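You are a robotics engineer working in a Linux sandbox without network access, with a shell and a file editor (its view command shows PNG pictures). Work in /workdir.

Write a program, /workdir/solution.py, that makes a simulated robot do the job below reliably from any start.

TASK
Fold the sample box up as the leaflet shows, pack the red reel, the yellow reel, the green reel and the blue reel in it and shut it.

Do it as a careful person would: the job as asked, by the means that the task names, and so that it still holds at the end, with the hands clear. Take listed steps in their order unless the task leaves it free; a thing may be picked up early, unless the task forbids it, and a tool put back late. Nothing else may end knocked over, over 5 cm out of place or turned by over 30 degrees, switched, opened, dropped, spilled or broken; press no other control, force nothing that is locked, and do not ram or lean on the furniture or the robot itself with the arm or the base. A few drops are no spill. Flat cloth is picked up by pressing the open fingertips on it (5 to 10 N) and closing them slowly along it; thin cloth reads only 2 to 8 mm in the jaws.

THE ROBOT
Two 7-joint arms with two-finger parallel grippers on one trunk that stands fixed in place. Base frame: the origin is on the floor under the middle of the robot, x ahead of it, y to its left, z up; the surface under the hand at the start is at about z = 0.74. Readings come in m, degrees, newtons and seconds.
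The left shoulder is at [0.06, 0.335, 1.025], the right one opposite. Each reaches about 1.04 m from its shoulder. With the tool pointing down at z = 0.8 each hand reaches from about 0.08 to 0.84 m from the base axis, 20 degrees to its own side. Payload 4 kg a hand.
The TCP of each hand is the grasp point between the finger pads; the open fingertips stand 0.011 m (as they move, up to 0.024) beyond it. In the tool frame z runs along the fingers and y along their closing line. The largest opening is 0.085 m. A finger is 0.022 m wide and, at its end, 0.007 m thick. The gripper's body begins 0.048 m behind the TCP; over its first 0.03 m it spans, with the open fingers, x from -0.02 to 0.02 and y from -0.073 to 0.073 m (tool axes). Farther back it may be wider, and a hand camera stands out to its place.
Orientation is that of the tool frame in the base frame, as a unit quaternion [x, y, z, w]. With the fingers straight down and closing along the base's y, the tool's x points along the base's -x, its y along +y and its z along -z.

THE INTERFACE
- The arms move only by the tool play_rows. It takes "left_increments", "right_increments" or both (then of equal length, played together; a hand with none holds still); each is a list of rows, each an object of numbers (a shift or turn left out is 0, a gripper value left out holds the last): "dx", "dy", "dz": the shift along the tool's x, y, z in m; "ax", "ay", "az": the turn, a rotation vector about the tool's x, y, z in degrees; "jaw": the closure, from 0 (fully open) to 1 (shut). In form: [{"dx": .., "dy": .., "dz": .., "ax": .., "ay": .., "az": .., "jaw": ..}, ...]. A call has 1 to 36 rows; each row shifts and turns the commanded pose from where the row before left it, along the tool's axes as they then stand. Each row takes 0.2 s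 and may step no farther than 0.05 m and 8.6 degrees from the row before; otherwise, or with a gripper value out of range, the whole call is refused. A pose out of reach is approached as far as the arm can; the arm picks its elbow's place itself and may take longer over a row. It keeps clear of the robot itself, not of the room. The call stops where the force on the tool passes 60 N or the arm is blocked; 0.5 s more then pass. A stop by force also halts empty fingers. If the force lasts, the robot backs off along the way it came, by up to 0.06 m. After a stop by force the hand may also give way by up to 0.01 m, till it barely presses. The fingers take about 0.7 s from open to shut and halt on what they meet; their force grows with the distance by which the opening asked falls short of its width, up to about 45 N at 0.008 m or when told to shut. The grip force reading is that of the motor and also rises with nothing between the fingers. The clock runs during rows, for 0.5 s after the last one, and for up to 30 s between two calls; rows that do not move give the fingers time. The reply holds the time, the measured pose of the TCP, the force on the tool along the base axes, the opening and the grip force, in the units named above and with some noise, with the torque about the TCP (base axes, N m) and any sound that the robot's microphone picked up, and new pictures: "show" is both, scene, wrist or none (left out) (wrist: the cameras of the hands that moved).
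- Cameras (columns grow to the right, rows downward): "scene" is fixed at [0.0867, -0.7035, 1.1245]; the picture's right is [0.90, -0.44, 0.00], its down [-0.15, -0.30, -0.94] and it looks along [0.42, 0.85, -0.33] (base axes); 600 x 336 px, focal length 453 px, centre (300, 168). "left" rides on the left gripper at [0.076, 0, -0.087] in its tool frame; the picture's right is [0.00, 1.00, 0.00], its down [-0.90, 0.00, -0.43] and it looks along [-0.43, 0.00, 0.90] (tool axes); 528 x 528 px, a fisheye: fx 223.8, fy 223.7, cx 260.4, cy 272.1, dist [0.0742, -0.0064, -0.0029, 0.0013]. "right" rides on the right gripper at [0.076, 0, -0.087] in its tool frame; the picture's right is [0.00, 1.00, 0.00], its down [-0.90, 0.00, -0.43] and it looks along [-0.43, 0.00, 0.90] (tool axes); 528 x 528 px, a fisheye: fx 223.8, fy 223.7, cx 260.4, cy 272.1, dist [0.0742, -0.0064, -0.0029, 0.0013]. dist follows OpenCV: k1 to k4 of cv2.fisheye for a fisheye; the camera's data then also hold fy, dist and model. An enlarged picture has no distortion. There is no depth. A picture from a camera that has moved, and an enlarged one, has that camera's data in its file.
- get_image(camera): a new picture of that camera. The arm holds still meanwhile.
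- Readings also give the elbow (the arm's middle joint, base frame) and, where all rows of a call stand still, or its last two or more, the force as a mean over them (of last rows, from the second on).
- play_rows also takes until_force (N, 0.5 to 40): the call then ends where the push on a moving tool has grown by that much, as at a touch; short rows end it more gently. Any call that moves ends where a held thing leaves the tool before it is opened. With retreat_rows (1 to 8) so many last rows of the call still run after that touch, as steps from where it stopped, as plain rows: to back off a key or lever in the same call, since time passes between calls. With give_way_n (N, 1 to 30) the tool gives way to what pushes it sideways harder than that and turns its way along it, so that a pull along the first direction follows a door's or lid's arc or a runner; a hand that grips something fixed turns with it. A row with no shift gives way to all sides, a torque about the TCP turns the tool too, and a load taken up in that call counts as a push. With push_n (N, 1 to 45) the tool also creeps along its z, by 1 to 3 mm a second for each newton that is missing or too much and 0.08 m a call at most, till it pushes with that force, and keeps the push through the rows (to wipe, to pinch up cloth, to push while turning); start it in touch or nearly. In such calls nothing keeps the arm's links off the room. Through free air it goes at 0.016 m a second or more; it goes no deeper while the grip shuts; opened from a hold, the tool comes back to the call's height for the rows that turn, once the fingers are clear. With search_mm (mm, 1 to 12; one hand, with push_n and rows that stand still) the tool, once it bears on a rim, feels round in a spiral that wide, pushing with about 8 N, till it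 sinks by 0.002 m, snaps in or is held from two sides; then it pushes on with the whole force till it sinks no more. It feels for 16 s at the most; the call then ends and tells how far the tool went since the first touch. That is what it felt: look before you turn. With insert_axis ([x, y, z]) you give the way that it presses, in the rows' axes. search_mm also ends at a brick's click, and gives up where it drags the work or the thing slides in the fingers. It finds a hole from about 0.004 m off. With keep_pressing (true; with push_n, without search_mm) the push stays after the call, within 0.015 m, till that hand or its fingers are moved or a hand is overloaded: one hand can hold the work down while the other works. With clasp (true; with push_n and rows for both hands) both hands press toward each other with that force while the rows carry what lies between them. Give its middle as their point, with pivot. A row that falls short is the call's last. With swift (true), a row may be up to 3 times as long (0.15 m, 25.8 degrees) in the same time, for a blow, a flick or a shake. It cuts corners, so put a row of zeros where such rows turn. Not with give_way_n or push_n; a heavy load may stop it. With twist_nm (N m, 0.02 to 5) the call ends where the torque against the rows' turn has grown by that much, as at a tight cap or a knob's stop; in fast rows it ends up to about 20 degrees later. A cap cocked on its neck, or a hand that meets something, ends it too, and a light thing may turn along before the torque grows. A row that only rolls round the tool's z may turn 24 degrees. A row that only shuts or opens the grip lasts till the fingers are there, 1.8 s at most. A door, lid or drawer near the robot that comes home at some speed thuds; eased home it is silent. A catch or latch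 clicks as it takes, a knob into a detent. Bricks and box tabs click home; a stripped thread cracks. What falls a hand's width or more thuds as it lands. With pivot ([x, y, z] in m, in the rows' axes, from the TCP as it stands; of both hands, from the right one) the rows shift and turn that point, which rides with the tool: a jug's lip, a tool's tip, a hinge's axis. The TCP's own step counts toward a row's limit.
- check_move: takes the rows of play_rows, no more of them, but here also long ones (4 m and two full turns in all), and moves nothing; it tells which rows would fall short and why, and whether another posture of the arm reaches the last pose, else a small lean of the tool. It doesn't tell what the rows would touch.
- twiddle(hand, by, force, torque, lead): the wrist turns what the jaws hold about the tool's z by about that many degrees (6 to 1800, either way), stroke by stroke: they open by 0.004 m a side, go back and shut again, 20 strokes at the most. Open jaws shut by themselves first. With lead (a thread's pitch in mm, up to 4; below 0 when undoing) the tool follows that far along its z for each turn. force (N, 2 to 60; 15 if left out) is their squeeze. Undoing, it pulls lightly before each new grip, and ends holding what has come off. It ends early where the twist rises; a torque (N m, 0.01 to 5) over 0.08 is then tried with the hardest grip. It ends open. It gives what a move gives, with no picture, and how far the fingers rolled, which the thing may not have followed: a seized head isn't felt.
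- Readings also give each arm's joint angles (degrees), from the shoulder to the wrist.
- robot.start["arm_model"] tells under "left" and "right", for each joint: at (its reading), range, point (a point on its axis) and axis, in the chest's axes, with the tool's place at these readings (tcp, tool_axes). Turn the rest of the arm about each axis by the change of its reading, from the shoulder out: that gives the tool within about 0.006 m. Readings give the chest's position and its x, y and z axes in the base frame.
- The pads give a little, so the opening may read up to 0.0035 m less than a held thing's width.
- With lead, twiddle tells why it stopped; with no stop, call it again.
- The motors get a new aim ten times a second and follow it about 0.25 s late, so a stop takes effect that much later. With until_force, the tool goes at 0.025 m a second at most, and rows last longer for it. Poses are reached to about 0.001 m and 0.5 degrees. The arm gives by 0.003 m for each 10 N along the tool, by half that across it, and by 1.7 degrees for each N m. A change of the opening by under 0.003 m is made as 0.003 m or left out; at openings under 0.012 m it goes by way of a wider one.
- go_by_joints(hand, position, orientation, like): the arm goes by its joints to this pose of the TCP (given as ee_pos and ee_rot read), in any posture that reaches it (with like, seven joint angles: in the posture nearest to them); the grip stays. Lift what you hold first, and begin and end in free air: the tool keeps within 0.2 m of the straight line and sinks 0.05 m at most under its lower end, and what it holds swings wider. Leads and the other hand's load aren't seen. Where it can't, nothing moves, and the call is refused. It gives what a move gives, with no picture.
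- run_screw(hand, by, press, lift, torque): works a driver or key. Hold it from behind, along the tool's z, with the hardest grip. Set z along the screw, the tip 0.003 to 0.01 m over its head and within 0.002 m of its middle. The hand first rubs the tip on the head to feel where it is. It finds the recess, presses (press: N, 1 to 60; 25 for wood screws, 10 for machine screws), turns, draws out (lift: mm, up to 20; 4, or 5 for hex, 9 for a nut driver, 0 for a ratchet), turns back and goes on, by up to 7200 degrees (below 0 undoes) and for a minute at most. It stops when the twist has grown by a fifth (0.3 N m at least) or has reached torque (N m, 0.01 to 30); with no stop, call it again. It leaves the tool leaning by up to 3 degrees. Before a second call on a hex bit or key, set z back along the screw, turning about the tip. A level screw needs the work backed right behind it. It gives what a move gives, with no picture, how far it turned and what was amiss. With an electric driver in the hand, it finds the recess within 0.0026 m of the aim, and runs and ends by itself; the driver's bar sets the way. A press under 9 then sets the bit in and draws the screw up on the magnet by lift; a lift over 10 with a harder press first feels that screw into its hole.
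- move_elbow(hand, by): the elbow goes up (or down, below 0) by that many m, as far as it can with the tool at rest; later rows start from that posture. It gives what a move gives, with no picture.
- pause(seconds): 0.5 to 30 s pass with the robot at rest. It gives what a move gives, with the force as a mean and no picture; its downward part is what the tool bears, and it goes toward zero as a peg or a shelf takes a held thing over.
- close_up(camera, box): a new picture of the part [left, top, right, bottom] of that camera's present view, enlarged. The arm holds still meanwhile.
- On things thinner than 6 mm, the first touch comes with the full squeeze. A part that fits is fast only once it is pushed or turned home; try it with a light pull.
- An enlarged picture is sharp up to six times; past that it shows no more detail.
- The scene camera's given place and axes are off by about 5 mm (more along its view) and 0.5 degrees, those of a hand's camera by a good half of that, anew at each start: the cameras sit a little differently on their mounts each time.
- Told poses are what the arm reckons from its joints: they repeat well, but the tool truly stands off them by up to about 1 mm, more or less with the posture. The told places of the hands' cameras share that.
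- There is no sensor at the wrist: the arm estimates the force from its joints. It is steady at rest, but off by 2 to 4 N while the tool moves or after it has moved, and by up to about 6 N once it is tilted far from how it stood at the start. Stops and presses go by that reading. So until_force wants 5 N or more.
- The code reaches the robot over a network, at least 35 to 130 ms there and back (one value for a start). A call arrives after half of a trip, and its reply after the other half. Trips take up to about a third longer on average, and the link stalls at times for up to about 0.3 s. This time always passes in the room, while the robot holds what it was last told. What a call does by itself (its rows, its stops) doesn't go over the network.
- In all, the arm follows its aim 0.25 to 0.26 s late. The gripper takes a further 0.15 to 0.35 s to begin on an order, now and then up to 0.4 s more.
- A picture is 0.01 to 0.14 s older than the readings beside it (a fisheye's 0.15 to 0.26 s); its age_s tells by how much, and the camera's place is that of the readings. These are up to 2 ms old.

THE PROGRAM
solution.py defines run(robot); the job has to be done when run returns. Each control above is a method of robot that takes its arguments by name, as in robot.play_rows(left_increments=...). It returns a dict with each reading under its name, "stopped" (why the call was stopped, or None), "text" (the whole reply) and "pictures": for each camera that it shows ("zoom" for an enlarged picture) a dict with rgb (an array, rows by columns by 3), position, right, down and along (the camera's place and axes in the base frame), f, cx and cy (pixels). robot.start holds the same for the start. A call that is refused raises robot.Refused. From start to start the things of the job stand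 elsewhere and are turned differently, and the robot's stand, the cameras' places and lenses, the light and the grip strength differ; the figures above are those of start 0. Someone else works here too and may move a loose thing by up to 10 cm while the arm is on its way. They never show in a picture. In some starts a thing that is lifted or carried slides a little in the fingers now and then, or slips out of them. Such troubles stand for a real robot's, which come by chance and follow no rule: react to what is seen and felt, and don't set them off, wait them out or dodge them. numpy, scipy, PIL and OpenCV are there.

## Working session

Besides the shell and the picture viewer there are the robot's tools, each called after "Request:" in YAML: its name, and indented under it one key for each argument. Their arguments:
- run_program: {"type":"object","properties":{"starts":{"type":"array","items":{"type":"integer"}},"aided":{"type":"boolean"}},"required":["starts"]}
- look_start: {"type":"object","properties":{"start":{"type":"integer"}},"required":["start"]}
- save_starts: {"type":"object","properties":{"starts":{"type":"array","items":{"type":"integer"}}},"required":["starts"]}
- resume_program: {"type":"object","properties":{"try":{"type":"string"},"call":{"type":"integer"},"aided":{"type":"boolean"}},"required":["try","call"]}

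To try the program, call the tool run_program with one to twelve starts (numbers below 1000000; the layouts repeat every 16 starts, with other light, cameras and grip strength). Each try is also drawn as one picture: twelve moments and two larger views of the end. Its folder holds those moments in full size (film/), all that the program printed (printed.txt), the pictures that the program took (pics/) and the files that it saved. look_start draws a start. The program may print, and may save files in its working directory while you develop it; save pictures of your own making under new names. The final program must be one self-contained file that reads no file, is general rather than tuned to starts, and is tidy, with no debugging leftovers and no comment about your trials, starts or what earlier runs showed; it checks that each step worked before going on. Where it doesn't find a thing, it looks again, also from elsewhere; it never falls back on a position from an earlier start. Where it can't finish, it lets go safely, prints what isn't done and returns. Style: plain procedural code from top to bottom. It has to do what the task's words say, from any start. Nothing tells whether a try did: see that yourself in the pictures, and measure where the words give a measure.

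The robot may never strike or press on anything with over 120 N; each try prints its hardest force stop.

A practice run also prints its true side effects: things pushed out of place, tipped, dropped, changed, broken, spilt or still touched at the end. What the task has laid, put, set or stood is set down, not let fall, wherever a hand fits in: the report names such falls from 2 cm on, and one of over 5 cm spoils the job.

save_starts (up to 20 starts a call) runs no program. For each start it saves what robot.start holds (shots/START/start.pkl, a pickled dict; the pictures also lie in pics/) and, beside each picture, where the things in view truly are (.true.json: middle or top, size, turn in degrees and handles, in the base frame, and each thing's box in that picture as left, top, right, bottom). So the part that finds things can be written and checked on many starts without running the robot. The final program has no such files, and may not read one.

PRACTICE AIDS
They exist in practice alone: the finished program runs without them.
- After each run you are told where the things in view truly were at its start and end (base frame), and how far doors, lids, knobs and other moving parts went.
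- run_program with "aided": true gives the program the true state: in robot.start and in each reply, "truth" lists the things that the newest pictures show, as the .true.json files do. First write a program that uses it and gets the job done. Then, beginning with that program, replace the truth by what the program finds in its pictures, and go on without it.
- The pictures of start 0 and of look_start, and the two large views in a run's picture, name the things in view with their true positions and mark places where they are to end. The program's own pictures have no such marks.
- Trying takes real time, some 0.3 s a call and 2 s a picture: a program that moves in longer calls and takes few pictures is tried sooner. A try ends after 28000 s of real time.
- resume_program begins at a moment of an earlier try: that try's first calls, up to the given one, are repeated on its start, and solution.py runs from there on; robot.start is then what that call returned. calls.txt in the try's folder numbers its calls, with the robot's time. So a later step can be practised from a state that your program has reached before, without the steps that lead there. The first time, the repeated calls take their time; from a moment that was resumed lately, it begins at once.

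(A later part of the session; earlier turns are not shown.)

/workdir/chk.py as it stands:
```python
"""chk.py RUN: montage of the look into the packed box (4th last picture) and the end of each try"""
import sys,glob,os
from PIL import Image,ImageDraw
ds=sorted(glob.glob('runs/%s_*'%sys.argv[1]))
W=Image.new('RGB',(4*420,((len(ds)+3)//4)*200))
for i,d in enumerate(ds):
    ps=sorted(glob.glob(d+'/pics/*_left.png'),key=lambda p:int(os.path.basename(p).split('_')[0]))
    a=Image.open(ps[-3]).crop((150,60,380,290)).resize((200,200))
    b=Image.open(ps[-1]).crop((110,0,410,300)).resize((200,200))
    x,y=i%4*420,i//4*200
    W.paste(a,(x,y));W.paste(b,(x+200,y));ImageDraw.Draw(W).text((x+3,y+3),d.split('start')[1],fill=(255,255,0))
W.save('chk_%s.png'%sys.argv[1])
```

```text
truly, at the start (base frame, m): sample box middle [0.435, -0.053, 0.741], turned 30.0 degrees; red reel middle [0.658, 0.192, 0.751], turned -110.0 degrees; sample box inside top [0.434, -0.052, 0.743], turned 30.0 degrees; yellow reel middle [0.7, 0.026, 0.751], turned -130.0 degrees; green reel middle [0.721, -0.059, 0.751], turned -78.0 degrees; blue reel middle [0.715, -0.171, 0.751], turned -72.0 degrees; sample box wall top middle [0.507, -0.177, 0.741], turned to -0.0 degrees (shut 90.0, open 0.0); sample box inner wall middle [0.521, -0.2, 0.741], turned to -0.0 degrees (shut 90.0, open 0.0); sample box front wall middle [0.494, -0.153, 0.741], turned to -0.0 degrees (shut 90.0, open 0.0); sample box right back ear middle [0.473, 0.102, 0.741], turned to 0.0 degrees (shut 90.0, open 0.0); sample box left front ear middle [0.399, -0.211, 0.741], turned to -0.0 degrees (shut 90.0, open 0.0); sample box right front ear middle [0.59, -0.099, 0.741], turned to -0.0 degrees (shut 90.0, open 0.0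); alcohol bottle middle [0.425, -0.345, 0.783], turned -90.0 degrees; sample box right lid wing middle [0.406, 0.195, 0.741], turned to 0.0 degrees (shut 90.0, open 0.0); sample box right side middle [0.531, 0.002, 0.741], turned to 0.0 degrees (shut 90.0, open 0.0); sample box left side middle [0.34, -0.109, 0.741], turned to 0.0 degrees (shut 90.0, open 0.0)
truly, at the end (base frame, m): sample box middle [0.468, -0.113, 0.741], turned 30.0 degrees; sample box inside top [0.467, -0.112, 0.743], turned 30.0 degrees; sample box left lid wing middle [0.396, -0.15, 0.767], turned to 94.3 degrees (shut 90.0, open 0.0); sample box lid middle [0.465, -0.107, 0.786], turned to 94.6 degrees (shut 90.0, open 0.0); sample box left side middle [0.394, -0.156, 0.766], turned to 90.9 degrees (shut 90.0, open 0.0); sample box back wall middle [0.422, -0.033, 0.766], turned to 87.5 degrees (shut 90.0, open 0.0); sample box wall top middle [0.512, -0.19, 0.789], turned to 90.8 degrees (shut 90.0, open 0.0); sample box front wall middle [0.514, -0.193, 0.766], turned to 89.4 degrees (shut 90.0, open 0.0); sample box inner wall middle [0.51, -0.187, 0.766], turned to 88.4 degrees (shut 90.0, open 0.0); teal caddy middle [0.595, -0.415, 0.753], turned -90.0 degrees; sample box lid flap middle [0.508, -0.183, 0.763], turned to 85.1 degrees (shut 90.0, open 0.0); sample box right lid wing middle [0.535, -0.069, 0.767], turned to 95.6 degrees (shut 90.0, open 0.0); sample box right side middle [0.543, -0.07, 0.766], turned to 90.6 degrees (shut 90.0, open 0.0); alcohol bottle middle [0.425, -0.345, 0.783], turned -90.0 degrees; needle case middle [0.425, -0.415, 0.775], turned -90.0 degrees; grease pot middle [0.36, -0.379, 0.763], turned -90.0 degrees
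truly, parts that move: sample box wall top turns from 90 (shut) to 0 (open) degrees: -0 at the start, -0 to 98.7 on the way, 90.8 at the end; sample box inner wall turns from 90 (shut) to 0 (open) degrees: -0 at the start, -0 to 108.7 on the way, 88.4 at the end; sample box front wall turns from 90 (shut) to 0 (open) degrees: -0 at the start, -0 to 90.5 on the way, 89.4 at the end; sample box right back ear turns from 90 (shut) to 0 (open) degrees: 0 at the start, -60 to 144.2 on the way, 89.5 at the end; sample box left front ear turns from 90 (shut) to 0 (open) degrees: -0 at the start, -65.2 to 149.2 on the way, 89.6 at the end; sample box right front ear turns from 90 (shut) to 0 (open) degrees: -0 at the start, -60.1 to 148.4 on the way, 89.6 at the end; sample box right lid wing turns from 90 (shut) to 0 (open) degrees: 0 at the start, 0 to 160.2 on the way, 95.6 at the end; sample box right side turns from 90 (shut) to 0 (open) degrees: 0 at the start, 0 to 155.3 on the way, 90.6 at the end
The box is folded, packed and shut.

start 218: the program ran to its end; ended at 883 s after 387 calls; force stops 0; side effects: none; picture: runs/074_start218/film.png
truly, at the start (base frame, m): sample box middle [0.441, -0.039, 0.741], turned 14.0 degrees; red reel middle [0.616, 0.246, 0.751], turned 41.0 degrees; sample box inside top [0.441, -0.037, 0.743], turned 14.0 degrees; yellow reel middle [0.657, 0.158, 0.751], turned 168.0 degrees; green reel middle [0.684, -0.002, 0.751], turned 111.0 degrees; blue reel middle [0.665, -0.091, 0.751], turned 53.0 degrees; sample box right lid wing middle [0.485, 0.208, 0.741], turned to 0.0 degrees (shut 90.0, open 0.0); sample box inner wall middle [0.481, -0.204, 0.741], turned to 0.0 degrees (shut 90.0, open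 0.0); sample box wall top middle [0.475, -0.178, 0.741], turned to -0.0 degrees (shut 90.0, open 0.0); sample box front wall middle [0.468, -0.151, 0.741], turned to -0.0 degrees (shut 90.0, open 0.0); alcohol bottle middle [0.375, -0.295, 0.783], turned -90.0 degrees; sample box right front ear middle [0.576, -0.127, 0.741], turned to -0.0 degrees (shut 90.0, open 0.0); sample box lid flap middle [0.363, 0.284, 0.741], turned to 0.0 degrees (shut 90.0, open 0.0); sample box right back ear middle [0.521, 0.099, 0.741], turned to 0.0 degrees (shut 90.0, open 0.0); sample box lid middle [0.388, 0.181, 0.741], turned to 0.0 degrees (shut 90.0, open 0.0); sample box left front ear middle [0.361, -0.179, 0.741], turned to -0.0 degrees (shut 90.0, open 0.0)
truly, at the end (base frame, m): sample box inside top [0.439, -0.038, 0.743], turned 13.0 degrees; sample box left lid wing middle [0.359, -0.053, 0.769], turned to 91.6 degrees (shut 90.0, open 0.0); sample box lid middle [0.438, -0.032, 0.787], turned to 93.8 degrees (shut 90.0, open 0.0); sample box left side middle [0.355, -0.058, 0.766], turned to 91.3 degrees (shut 90.0, open 0.0); sample box back wall middle [0.419, 0.051, 0.766], turned to 87.5 degrees (shut 90.0, open 0.0); sample box wall top middle [0.459, -0.126, 0.79], turned to 89.7 degrees (shut 90.0, open 0.0); teal caddy middle [0.545, -0.365, 0.753], turned -90.0 degrees; sample box front wall middle [0.46, -0.129, 0.766], turned to 89.4 degrees (shut 90.0, open 0.0); sample box inner wall middle [0.458, -0.122, 0.766], turned to 89.4 degrees (shut 90.0, open 0.0); sample box lid flap middle [0.457, -0.117, 0.766], turned to 85.8 degrees (shut 90.0, open 0.0); alcohol bottle middle [0.375, -0.295, 0.783], turned -90.0 degrees; sample box right side middle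 [0.524, -0.02, 0.766], turned to 89.7 degrees (shut 90.0, open 0.0); needle case middle [0.375, -0.365, 0.775], turned -90.0 degrees; oil dropper middle [0.375, -0.43, 0.779], turned -90.0 degrees; grease pot middle [0.31, -0.329, 0.763], turned -90.0 degrees; nozzle tube middle [0.31, -0.401, 0.77], turned -90.0 degrees
truly, parts that move: sample box right lid wing turns from 90 (shut) to 0 (open) degrees: 0 at the start, 0 to 160.1 on the way, 95.5 at the end; sample box inner wall turns from 90 (shut) to 0 (open) degrees: 0 at the start, 0 to 109.3 on the way, 89.4 at the end; sample box wall top turns from 90 (shut) to 0 (open) degrees: -0 at the start, -0 to 98.6 on the way, 89.7 at the end; sample box front wall turns from 90 (shut) to 0 (open) degrees: -0 at the start, -0 to 90.6 on the way, 89.4 at the end; sample box right front ear turns from 90 (shut) to 0 (open) degrees: -0 at the start, -31 to 145.9 on the way, 89.6 at the end; sample box lid flap turns from 90 (shut) to 0 (open) degrees: 0 at the start, 0 to 124.4 on the way, 85.8 at the end; sample box right back ear turns from 90 (shut) to 0 (open) degrees: 0 at the start, -30.9 to 146.4 on the way, 89.4 at the end; sample box lid turns from 90 (shut) to 0 (open) degrees: 0 at the start, -1.2 to 93.8 on the way, 93.8 at the end
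The box is folded, packed and shut.

start 219: the program ran to its end; ended at 921 s after 405 calls; force stops 0; side effects: none; picture: runs/074_start219/film.png
truly, at the start (base frame, m): sample box middle [0.427, -0.003, 0.741], turned -13.0 degrees; red reel middle [0.669, 0.228, 0.751], turned 28.0 degrees; sample box inside top [0.427, -0.002, 0.743], turned -13.0 degrees; yellow reel middle [0.731, 0.089, 0.751], turned 81.0 degrees; green reel middle [0.586, -0.145, 0.751], turned -167.0 degrees; blue reel middle [0.753, -0.197, 0.751], turned -29.0 degrees; sample box right front ear middle [0.507, -0.143, 0.741], turned to -0.0 degrees (shut 90.0, open 0.0); sample box wall top middle [0.394, -0.142, 0.741], turned to -0.0 degrees (shut 90.0, open 0.0); sample box front wall middle [0.4, -0.116, 0.741], turned to -0.0 degrees (shut 90.0, open 0.0); sample box lid middle [0.48, 0.217, 0.741], turned to 0.0 degrees (shut 90.0, open 0.0); sample box inner wall middle [0.387, -0.169, 0.741], turned to 0.0 degrees (shut 90.0, open 0.0); sample box right side middle [0.535, -0.029, 0.741], turned to 0.0 degrees (shut 90.0, open 0.0); sample box lid flap middle [0.504, 0.32, 0.741], turned to 0.0 degrees (shut 90.0, open 0.0); alcohol bottle middle [0.425, -0.345, 0.783], turned -90.0 degrees; sample box left lid wing middle [0.382, 0.243, 0.741], turned to 0.0 degrees (shut 90.0, open 0.0); sample box right lid wing middle [0.578, 0.197, 0.741], turned to 0.0 degrees (shut 90.0, open 0.0)
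truly, at the end (base frame, m): sample box middle [0.419, -0.051, 0.741], turned -14.0 degrees; sample box inside top [0.42, -0.049, 0.743], turned -14.0 degrees; alcohol bottle middle [0.425, -0.345, 0.783], turned -90.0 degrees; sample box left lid wing middle [0.342, -0.027, 0.77], turned to 93.5 degrees (shut 90.0, open 0.0); sample box lid middle [0.421, -0.044, 0.788], turned to 93.4 degrees (shut 90.0, open 0.0); sample box left side middle [0.335, -0.03, 0.766], turned to 89.7 degrees (shut 90.0, open 0.0); sample box back wall middle [0.442, 0.039, 0.766], turned to 87.4 degrees (shut 90.0, open 0.0); grease pot middle [0.36, -0.379, 0.763], turned -90.0 degrees; needle case middle [0.425, -0.415, 0.775], turned -90.0 degrees; sample box wall top middle [0.397, -0.137, 0.79], turned to 88.9 degrees (shut 90.0, open 0.0); sample box left front ear middle [0.342, -0.122, 0.766], turned to 89.6 degrees (shut 90.0, open 0.0); sample box front wall middle [0.397, -0.14, 0.766], turned to 89.4 degrees (shut 90.0, open 0.0); sample box inner wall middle [0.398, -0.133, 0.766], turned to 90.2 degrees (shut 90.0, open 0.0); sample box lid flap middle [0.399, -0.129, 0.767], turned to 86.3 degrees (shut 90.0, open 0.0); sample box right lid wing middle [0.498, -0.067, 0.77], turned to 96.1 degrees (shut 90.0, open 0.0); nozzle tube middle [0.36, -0.451, 0.77], turned -90.0 degrees
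truly, parts that move: sample box right front ear turns from 90 (shut) to 0 (open) degrees: -0 at the start, -70.5 to 146.1 on the way, 89.6 at the end; sample box wall top turns from 90 (shut) to 0 (open) degrees: -0 at the start, -0 to 98.5 on the way, 88.9 at the end; sample box front wall turns from 90 (shut) to 0 (open) degrees: -0 at the start, -0.1 to 90.6 on the way, 89.4 at the end; sample box lid turns from 90 (shut) to 0 (open) degrees: 0 at the start, -1.2 to 93.4 on the way, 93.4 at the end; sample box inner wall turns from 90 (shut) to 0 (open) degrees: 0 at the start, 0 to 109.9 on the way, 90.2 at the end; sample box right side turns from 90 (shut) to 0 (open) degrees: 0 at the start, 0 to 158.3 on the way, 90.6 at the end; sample box lid flap turns from 90 (shut) to 0 (open) degrees: 0 at the start, 0 to 126.4 on the way, 86.3 at the end; sample box left lid wing turns from 90 (shut) to 0 (open) degrees: 0 at the start, 0 to 157 on the way, 93.5 at the end
The box is folded, packed and shut.
```

```bash
cd /workdir && ls && python chk.py 074 && ls -la chk_074.png solution.py && wc -l solution.py && grep -n "DEV\|truth\|open(" solution.py | head
```

```text
chk.py
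chk_068.png
chk_069.png
dev
e1.py
lg
lp
mk
mk2
mont.py
pics
runs
shots
solution.py
solution_068_good.py
src
src_bak_065
src_bak_068
src_bak_074
start0
t1.py
t2.py
t3.py
t4.py
t5.py
ta.py
tb.py
tc.py
te.py
th.py
tk.py
tl.py
tm.py
tp.py
tq.py
tr.py
tr2.py
tr3.py
ts.py
tv1.py
tv3.py
tw.py
tw2.py
tx.py
v1.png
x_drop.py
-rw-r--r-- 1 agent agent 1229010 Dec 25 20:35 chk_074.png
-rw-r--r-- 1 agent agent   64817 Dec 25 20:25 solution.py
1416 solution.py
```

View /workdir/chk_074.png

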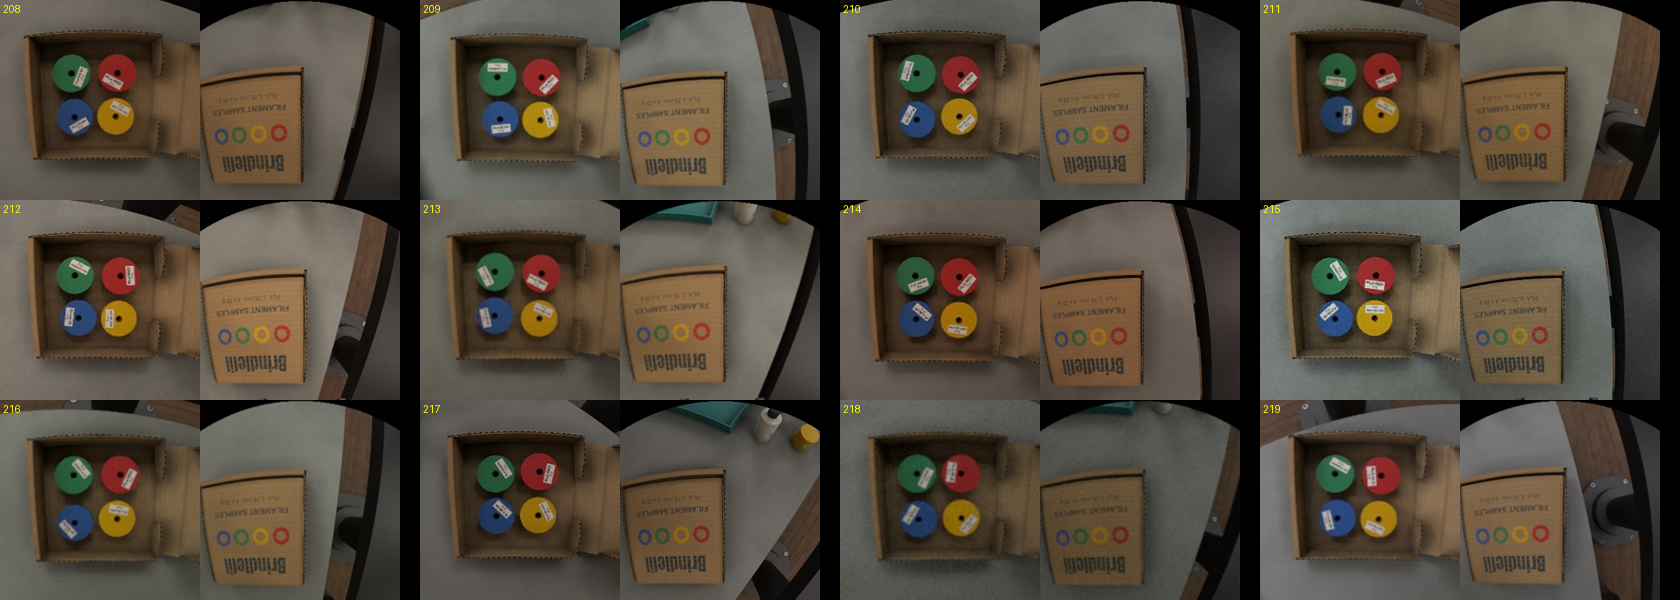

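```bash
cd /workdir && sed -n 1,480p solution.py
```

```text
"""Fold the sample box as the leaflet shows, pack the four reels in it and shut it.

Lengths are in mm and angles in degrees. The box frame has its origin on the table under the middle
of the box's floor, with u across the blank away from the robot, v toward the lid and z up. A
direction in that frame is an angle from u. A hand's pose is (TCP, axes, opening) in the base frame.
"""
from types import SimpleNamespace

import cv2
import numpy as np
from scipy import ndimage
from scipy.optimize import least_squares
from scipy.spatial.transform import Rotation

HANDS = ("left", "right")
UP = np.array([0.0, 0.0, 1.0])
DOWN = np.diag([-1.0, 1.0, -1.0])
OPEN = 85
TIP = 11            # half the width of a fingertip
UPPER_ARM, FOREARM = 421, 314
WRIST = 310         # from the TCP back to the wrist
REACH = 690         # from the shoulder to the wrist, with some bend left in the elbow
CRAMPED = 260       # the same, with the elbow nearly shut
APART = 280         # between two hands that turn or pass each other
LANE = 185          # from the middle of the box to where a hand passes it
TABLE = 740
CELL = 5            # of the map of the table
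CARD = 3
TABLE_TINT, CARD_TINT = (0, -0.06), (0.21, -0.33)   # logarithms of red and of blue over green
REEL_RADIUS, REEL_HEIGHT = 27, 22
ROUND_REEL, ON_REEL = 68, 40   # openings that pass and that squeeze a reel
REEL_HUES = {"red": 0, "yellow": 45, "green": 145, "blue": 218}
# In the order of packing; coming in over the far side, no reel passes over another.
REEL_SPOTS = {"red": (-32, 33), "yellow": (32, 33), "green": (-32, -31), "blue": (32, -31)}
SIDES = {"far": 1, "near": -1}
ENDS = {"front": -1, "back": 1}


def both_halves(half):
    return half + [(-u, v) for u, v in half[::-1]]


# The flat blank. For each panel: what it hangs on, a point of its crease, the direction from the
# crease to its free edge, and its outline.
PANELS = {
    "floor": (None, (0, 0), 0, both_halves([(86.5, -91.5), (86.5, 91.5)])),
    "front wall": ("floor", (0, -91.5), 270, both_halves([(88, -91.5), (88, -139.7)])),
    "wall top": ("front wall", (0, -139.7), 270, both_halves([(84.5, -139.7), (84.5, -146.5)])),
    "inner wall": ("wall top", (0, -146.5), 270,
                   both_halves([(84, -146.5), (80.5, -192.5), (66, -192.5), (65, -195.5), (33, -195.5), (32, -192.5)])),
    "back wall": ("floor", (0, 91.5), 90, both_halves([(88, 91.5), (88, 139.7)])),
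    "lid": ("back wall", (0, 139.7), 90, both_halves([(83.5, 139.7), (83.5, 312.6)])),
    "flap": ("lid", (0, 312.6), 90, both_halves([(77.5, 312.6), (65.5, 352.5)])),
}
for _side, _sign in SIDES.items():
    for _name, _parent, _crease, _outward, _outline in (
            ("side", "floor", (86.5, 0), 90 - 90 * _sign, [(86.5, -88.3), (134, -88.3), (134, 88.3), (86.5, 88.3)]),
            ("front ear", _side + " side", (110, -88.3), 270,
             [(89.5, -88.3), (89.5, -148), (122, -148), (132.3, -128.5), (132.3, -88.3)]),
            ("back ear", _side + " side", (110, 88.3), 90,
             [(89.5, 88.3), (89.5, 143), (122.5, 143), (132.3, 122), (132.3, 88.3)]),
            ("wing", "lid", (82, 226), 90 - 90 * _sign,
             [(82, 145.5), (91.5, 148), (101.7, 156.7), (112, 170.5), (122, 189), (122, 291), (82, 305.5)])):
        PANELS[f"{_side} {_name}"] = (_parent, (_sign * _crease[0], _crease[1]), _outward,
                                      [(_sign * u, v) for u, v in _outline])

S = SimpleNamespace()


class Setback(Exception):
    """A step went wrong; it may be tried again."""


class Unfinished(Exception):
    """The job can't be finished."""


# ---------------------------------------------------------------- geometry

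def unit(angle):
    return np.array([np.cos(np.radians(angle)), np.sin(np.radians(angle))])


def flat(angle):
    return np.append(unit(angle), 0)


def bearing(vector):
    return np.degrees(np.arctan2(vector[1], vector[0]))


def rot(axis, angle):
    return Rotation.from_rotvec(np.asarray(axis, float) * angle, degrees=True).as_matrix()


def to_base(points, box=None):
    x, y, z, yaw = S.box if box is None else box
    return np.asarray(points, float) @ rot(UP, yaw).T + [x, y, z]


def to_box(points):
    return (np.asarray(points, float) - S.box[:3]) @ rot(UP, S.box[3])


def folded(name, points, angles):
    """Where points of a flat panel are, in the box frame, with the creases at these angles."""
    points = np.asarray(points, float)
    while name != "floor":
        parent, crease, outward, _ = PANELS[name]
        pivot = np.append(crease, CARD / 2)
        points = (points - pivot) @ rot(flat(outward - 90), angles[name]).T + pivot
        name = parent
    return points


def rim(name, spacing):
    """Points all round a flat panel, and the outward normal at each."""
    corners = np.array(PANELS[name][3], float)
    following = np.roll(corners, -1, axis=0)
    sense = np.sign(np.sum(corners[:, 0] * following[:, 1] - corners[:, 1] * following[:, 0]))
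    points, normals = [], []
    for a, b in zip(corners, following):
        length = np.linalg.norm(b - a)
        count = int(np.ceil(length / spacing))
        points += [[*(a + (b - a) * (i + 0.5) / count), 0] for i in range(count)]
        normals += [np.array([b[1] - a[1], a[0] - b[0], 0]) * sense / length] * count
    return np.array(points), np.array(normals)


# ---------------------------------------------------------------- moving

def other(hand):
    return "right" if hand == "left" else "left"


def finger_length(width):
    """How far the fingertips stand beyond the TCP at this opening."""
    return np.interp(width, [0, 17, 34, 51, 68, 85], [24, 24.3, 23.2, 20.5, 16.7, 11])


def leaned(start, lean, toward):
    """The pose turned about its fingertips, so that the wrist leans toward a direction."""
    tcp, axes, width = start
    turned = rot(flat(S.box[3] + toward + 90), lean) @ axes
    return tcp + (axes - turned)[:, 2] * finger_length(width), turned, width


def pose(u, v, z, yaw, lean=0, toward=0, width=0):
    """Fingertips at a place in the box frame, pointing down but for a lean. The camera trails the yaw's direction."""
    return leaned((to_base([u, v, z + finger_length(width)]), rot(UP, S.box[3] + yaw) @ DOWN, width), lean, toward)


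def stroke(crease, outward, yaw, places, width=0):
    """Poses that put the fingertips' inner lower edge at (beyond the crease, height[, inward lean])."""
    poses = []
    for beyond, z, *lean in places:
        c, s = unit(sum(lean))
        u, v = crease + unit(outward) * (beyond + TIP * c)
        poses.append(pose(u, v, z + TIP * s, yaw, sum(lean), outward + 180, width))
    return poses


def shifted(start, by, width=None):
    return start[0] + by, start[1], start[2] if width is None else width


def measured(hand):
    return (np.array(S.reply[hand + "_ee_pos"]) * 1000, Rotation.from_quat(S.reply[hand + "_ee_rot"]).as_matrix(),
            S.reply[hand + "_gripper_width"] * 1000)


def fingertips(hand):
    tcp, axes, width = measured(hand)
    return to_box(tcp + axes[:, 2] * finger_length(width))


def force(hand):
    return np.array(S.reply[hand + "_force"])


def to_wrist(hand, goal):
    return goal[0] - goal[1][:, 2] * WRIST - S.shoulders[hand]


def stretch(hand, goal):
    """The distance from the shoulder to the wrist in this pose."""
    return np.linalg.norm(to_wrist(hand, goal))


def posture(hand, goal, swing):
    """The joint angles for a pose, with the elbow swung outward from straight up by an angle."""
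    mirror, across = (1 if hand == "left" else -1), flat(90)
    line = to_wrist(hand, goal)
    span = min(np.linalg.norm(line), UPPER_ARM + FOREARM - 1)
    bend = np.degrees(np.arccos((span ** 2 - UPPER_ARM ** 2 - FOREARM ** 2) / (2 * UPPER_ARM * FOREARM)))
    rise = bearing([UPPER_ARM, 0] + FOREARM * unit(bend))
    upper = (rot(UP, bearing(line)) @ rot(across, bearing([line[2], np.hypot(*line[:2])]))
             @ rot(UP, -mirror * swing) @ rot(across, -rise))
    wrist = (upper @ rot(across, bend)).T @ goal[1] @ rot(UP, 180)
    shoulder, wrist = Rotation.from_matrix([upper, wrist]).as_euler("ZYZ", degrees=True)
    return np.concatenate([shoulder, [bend], wrist]) * [-mirror, 1, mirror, 1, mirror, 1, mirror]


def best_swing(hand, poses):
    """The elbow's swing that keeps the wrist bent and off its stop in these poses.

    A moderate outward swing is preferred: it keeps the elbow off the trunk and the other arm.
    """
    def merit(swing):
        joints = np.array([posture(hand, goal, swing) for goal in poses])
        roll = np.unwrap(joints[:, 6], period=360)
        return min(joints[:, 5].min() - 10, 170 - np.abs(roll).max(), 22) - 0.2 * abs(swing - 30)

    return max(range(-10, 61, 5), key=merit)


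def turn_between(first, second):
    return Rotation.from_matrix(first[1].T @ second[1]).as_rotvec(degrees=True)


def fill_in(paths, step):
    """Poses of the hands, one set a row, from where they are aimed through their paths."""
    trail, last = [], S.aim
    for goals in zip(*paths.values()):
        goals = dict(zip(paths, goals))
        count = max(max(np.linalg.norm(goal[0] - last[hand][0]) / step,
                        np.linalg.norm(turn_between(last[hand], goal)) / 8) for hand, goal in goals.items())
        for share in np.linspace(0, 1, max(int(np.ceil(count - 1e-6)), 1) + 1)[1:]:
            trail.append({hand: (last[hand][0] + (goal[0] - last[hand][0]) * share,
                                 last[hand][1] @ rot(turn_between(last[hand], goal), share), goal[2])
                          for hand, goal in goals.items()})
        last = goals
    return trail


def row(first, second):
    change = np.append(first[1].T @ (second[0] - first[0]) / 1000, turn_between(first, second))
    return {**dict(zip(("dx", "dy", "dz", "ax", "ay", "az"), map(float, change))), "jaw": float(1 - second[2] / OPEN)}


def move(step=40, carrying=False, touch=None, **paths):
    """Move the named hands through their lists of poses, together. With a touch (N), go slowly and end at one."""
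    trail = fill_in(paths, step)
    while trail:
        part = [S.aim] + trail[:36]
        rows = {hand + "_increments": [row(a[hand], b[hand]) for a, b in zip(part, part[1:])] for hand in paths}
        S.reply = S.robot.play_rows(**rows, **({"until_force": touch} if touch else {}))
        text, stopped = S.reply["text"], S.reply["stopped"]
        lost = "left the tool" in text
        short = [hand for hand in paths if hand + " hand out of reach" in text]
        for hand in HANDS:
            goal = part[-1].get(hand, S.aim[hand])
            rebased = hand in short or (stopped and hand in paths)
            S.aim = {**S.aim, hand: (*measured(hand)[:2], goal[2]) if rebased else goal}
        if not stopped:
            if any(np.linalg.norm(S.aim[hand][0] - part[-1][hand][0]) > 10 for hand in short):
                raise Setback("a hand fell short of its aim")
            trail = trail[36:]
        elif touch and not lost:
            return
        elif carrying or not lost:
            raise Setback(stopped)
        else:
            played = int(text.split("stopped in row")[1].split()[0]) - 1
            trail = fill_in({hand: [poses[hand] for poses in trail[played:]] for hand in paths}, step)


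def try_move(**options):
    """A move that may fall short."""
    try:
        move(**options)
    except Setback as trouble:
        print("a move fell short:", trouble)


def wait(seconds):
    S.reply = S.robot.pause(seconds=seconds)


def take_posture(hand, goal, swing):
    """Turn the hand where it is into the pose, and set its elbow."""
    joints = posture(hand, goal, swing)
    astray = np.linalg.norm(measured(hand)[0] - S.aim[hand][0]) > 2.5
    if astray:
        S.aim = {**S.aim, hand: (*measured(hand)[:2], S.aim[hand][2])}
    elif np.abs(joints - S.reply[hand + "_joint angles"]).max() < 12:
        return
    try:
        S.reply = S.robot.go_by_joints(hand=hand, position=list(goal[0] / 1000), like=list(joints),
                                       orientation=list(Rotation.from_matrix(goal[1]).as_quat()))
    except S.robot.Refused as refusal:
        print("the arm keeps its posture:", refusal)
        return
    reached = measured(hand) if S.reply["stopped"] else goal
    S.aim = {**S.aim, hand: (*reached[:2], S.aim[hand][2])}
    if S.reply["stopped"]:
        raise Setback(S.reply["stopped"])


def within_reach(hand, tcp):
    """The place, or one nearer to the shoulder, that an upright hand can get to."""
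    line = to_wrist(hand, (tcp, DOWN))
    level = np.hypot(*line[:2])
    return tcp - line * [1, 1, 0] / level * max(level - np.sqrt((REACH + 20) ** 2 - line[2] ** 2), 0)


def upright(hand, height):
    """The hand's pose with its fingertips raised to a height and pointing straight down."""
    tcp, axes, width = S.aim[hand]
    u, v, z = to_box(tcp + axes[:, 2] * finger_length(width))
    yaw = bearing([axes[1, 1] - axes[0, 0], -axes[1, 0] - axes[0, 1]])
    tcp, axes, width = pose(u, v, max(z, height), yaw - S.box[3], width=width)
    return within_reach(hand, tcp), axes, width


def swung(hand, start, tcp):
    """An upright pose brought to another place, turning with the arm so that the wrist need not."""
    turn = bearing(tcp - S.shoulders[hand]) - bearing(start[0] - S.shoulders[hand])
    return within_reach(hand, tcp), rot(UP, turn) @ start[1], start[2]


def travel(height=100, work=None, **goals):
    """Bring the hands over (u, v) with a yaw and an opening, in postures that suit the poses of their work.

    A yaw of None leaves the wrist as it is. The hands turn, or swap sides, well apart.
    """
    let_up()
    starts = {hand: upright(hand, height) for hand in HANDS}
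    paths = {hand: [shifted(S.aim[hand], UP * max(height - 30 - fingertips(hand)[2], 0)), starts[hand]]
             for hand in HANDS}
    ends, swings, turning = {}, {}, False
    for hand, (u, v, yaw, width) in goals.items():
        ends[hand] = pose(u, v, height, yaw or 0, width=width)
        ends[hand] = shifted(swung(hand, starts[hand] if yaw is None else ends[hand], ends[hand][0]), 0, width)
        swings[hand] = best_swing(hand, [ends[hand]] + (work or {}).get(hand, []))
        turning |= abs(posture(hand, ends[hand], swings[hand])[6] - S.reply[hand + "_joint angles"][6]) > 50
    gaps = np.linspace(starts["left"][0] - starts["right"][0], ends["left"][0] - ends["right"][0], 21)
    distances = np.linalg.norm(gaps[:, :2], axis=1)
    if turning or distances.min() < min(distances[0], distances[-1], 220) - 20:
        spread = max(np.sqrt(max(APART ** 2 - gaps[10, 0] ** 2, 0)) - gaps[10, 1], 0) / 2 * flat(90)
        places = {hand: (starts[hand][0] + ends[hand][0]) / 2 + sign * spread for hand, sign in zip(HANDS, (1, -1))}
        move(**{hand: paths[hand] + [swung(hand, starts[hand], places[hand])] for hand in HANDS})
        for hand in HANDS:
            take_posture(hand, swung(hand, ends[hand], places[hand]), swings[hand])
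        paths = {hand: [] for hand in HANDS}
    move(**{hand: paths[hand] + [ends[hand]] * 2 for hand in HANDS})
    for hand in HANDS:
        take_posture(hand, ends[hand], swings[hand])


def press(hand, u, v, yaw, lean, toward, newtons, level=CARD, width=OPEN):
    """Press the open fingertips on the box with a force, to hold it while the other hand works."""
    over = [pose(u, v, level + z, yaw, lean, toward, width) for z in (65, 25, 25)]
    move(step=20, **{hand: over})
    unloaded = force(hand)
    S.pressing[hand] = shifted(over[-1], -18 * UP)
    move(step=5, **{hand: [shifted(over[-1], -15 * UP), shifted(over[-1], -31 * UP)]})
    for _ in range(6):
        load = force(hand) - unloaded
        if abs(load[2] - newtons) < 2.5:
            break
        move(step=5, **{hand: [shifted(S.aim[hand], (load - newtons * UP) / [3, 3, 2.6])]})
    if abs(load[2] - newtons) > 8 or abs(fingertips(hand)[2] - level) > 7:
        raise Setback("the holding hand did not come to rest on the box")


def let_up():
    """Take a holding hand's load off the box."""
    for hand in list(S.pressing):
        move(step=10, **{hand: [S.pressing.pop(hand)]})


# ---------------------------------------------------------------- seeing

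def colour_gains(rgb):
    """Gains that undo a camera's colour cast, from the two commonest tints in its picture: table and card."""
    soft = cv2.GaussianBlur(rgb.astype(np.float32), (0, 0), 1.5) + 1
    lit = soft[soft[..., 1] > 0.6 * np.percentile(soft[..., 1], 85)]
    counts, edges, _ = np.histogram2d(*np.log(lit[:, ::2] / lit[:, 1:2]).T, bins=160, range=[[-0.8, 0.8]] * 2)
    counts = np.sqrt(cv2.GaussianBlur(counts, (0, 0), 1.5))
    pairs = counts + np.roll(counts, np.round(100 * np.subtract(TABLE_TINT, CARD_TINT)).astype(int), (0, 1))
    red, blue = np.exp(TABLE_TINT - edges[list(np.unravel_index(pairs.argmax(), pairs.shape))] - 0.005)
    return np.float32([red, 1, blue])


def as_view(hand, picture):
    """A hand camera's picture with its warmth: about 0 on the grey table and 0.17 on the brown card."""
    rgb = picture["rgb"] * S.gains[hand]
    soft = cv2.GaussianBlur(rgb, (0, 0), 1.0)
    light = soft.mean(axis=2)
    return SimpleNamespace(
        hand=hand, lens=picture, rgb=rgb, soft=soft, light=light, bright=np.percentile(light[light > 15], 75),
        warmth=(soft[..., 0] - soft[..., 2]) / (soft.sum(axis=2) + 1),
        position=np.array(picture["position"]) * 1000,
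        axes=np.array([picture["right"], picture["down"], picture["along"]]).T)


def snap(hand):
    reply = S.robot.get_image(camera=hand)
    return as_view(hand, reply["pictures"][hand])


def project(view, points, mount=None):
    """Pixels of base-frame points. The mount is the camera's shift and turn from where it is told to be."""
    mount = S.mounts[view.hand] if mount is None else mount
    x, y, z = np.moveaxis(((points - view.position) @ view.axes - mount[:3]) @ rot(mount[3:], 1), -1, 0)
    radius = np.hypot(x, y) + 1e-9
    angle = np.minimum(np.arctan2(radius, z), 1.5)
    bent = angle * np.polyval([*view.lens["dist"][::-1], 1], angle ** 2) / radius
    return np.stack([view.lens["cx"] + view.lens["f"] * bent * x, view.lens["cy"] + view.lens["fy"] * bent * y], -1)


def sample(image, pixels):
    return ndimage.map_coordinates(image, [pixels[..., 1], pixels[..., 0]], order=1)


def in_sight(view, pixels):
    return np.hypot(pixels[..., 0] - view.lens["cx"], pixels[..., 1] - view.lens["cy"]) < 240


def table_grid(centre, half, step):
    """Points of a level square round the centre, with x along the columns and y along the rows."""
    offsets = np.arange(-half, half + 1, step)
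    return centre + np.stack([*np.meshgrid(offsets, offsets), np.zeros((len(offsets),) * 2)], -1)


def silhouette(view):
    """Points of the box's outline in this view (box frame), with the outward direction in the picture."""
    eye = to_box(view.position)
    cover = np.zeros(view.light.shape, np.uint8)
    points, beyond = [], []
    for name in PANELS:
        edge, normal = rim(name, 6)
        low, high, out = (folded(name, edge + shift, S.angles) for shift in (0, UP * CARD, normal))
        for face in (low, high):
            cv2.fillPoly(cover, [np.round(project(view, to_base(face))).astype(np.int32)], 1)
        seen_face = high if (eye - low[0]) @ (high[0] - low[0]) > 0 else low
        cut_shows = np.sum((eye - low) * (out - low), axis=1) > 0
        points.append(np.where(cut_shows[:, None], (low + high) / 2, seen_face))
        beyond.append(np.stack([out - low, np.cross(out - low, high - low) / CARD], 1))
    points, beyond = np.concatenate(points), np.concatenate(beyond)
    pixels = project(view, to_base(points))
    out, along = (project(view, to_base(points + beyond[:, i])) - pixels for i in (0, 1))
    normals = along[:, ::-1] * [1, -1] / (np.linalg.norm(along, axis=1, keepdims=True) + 1e-9)
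    spread = np.sum(normals * out, axis=1)
    normals *= np.sign(spread)[:, None]
    keep = in_sight(view, pixels) & (np.abs(spread) > 0.15)
    for distance in (4, 8):
        keep &= sample(cover, np.round(pixels + normals * distance)) == 0
    return points[keep], pixels[keep], normals[keep]


def card_edges(view, window):
    """Match the outline with steps from card to table within the window (pixels).

    Gives the matched points, where they are seen, their normals, and how many points were in plain view.
    """
    points, pixels, normals = silhouette(view)
    offsets = np.arange(-window - 5, window + 5.1, 0.5)
    line = pixels[:, None] + normals[:, None] * offsets[:, None]
    warmth, light, brown = (sample(image, line) for image in
                            (view.warmth, view.light, view.soft[..., 0] - view.soft[..., 2]))
    inner, outer = warmth[:, 4:-16], warmth[:, 16:-4]
    plausible = (inner - outer > 0.07) & (inner > 0.1) & (inner < 0.3) & (np.abs(outer) < 0.1)
    plausible &= (light[:, 16:-4] > 0.4 * light[:, 4:-16]) & (light[:, 4:-16] > 25)
    step = np.where(plausible, brown[:, 7:-13] - brown[:, 13:-7], 0)
    rows, best = np.arange(len(points)), step.argmax(axis=1)
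    profile = brown[rows[:, None], best[:, None] + np.arange(21)]
    inside, outside = profile[:, 3:5].mean(axis=1), profile[:, -5:-3].mean(axis=1)
    share = np.clip((profile[:, 5:16] - outside[:, None]) / np.maximum(inside - outside, 1)[:, None], 0, 1)
    shift = offsets[best + 5] - 0.25 + 0.5 * share.sum(axis=1)
    found = step[rows, best] > 5
    plain = light.min(axis=1) > 0.45 * view.bright
    return points[found], (pixels + normals * shift[:, None])[found], normals[found], np.sum(plain | found)


def fit_box(views, windows, calibrate=False):
    """Move the model onto the edges in the views. Gives the share of the outline that then fits.

    While calibrating, the cameras' mounts are fitted too.
```

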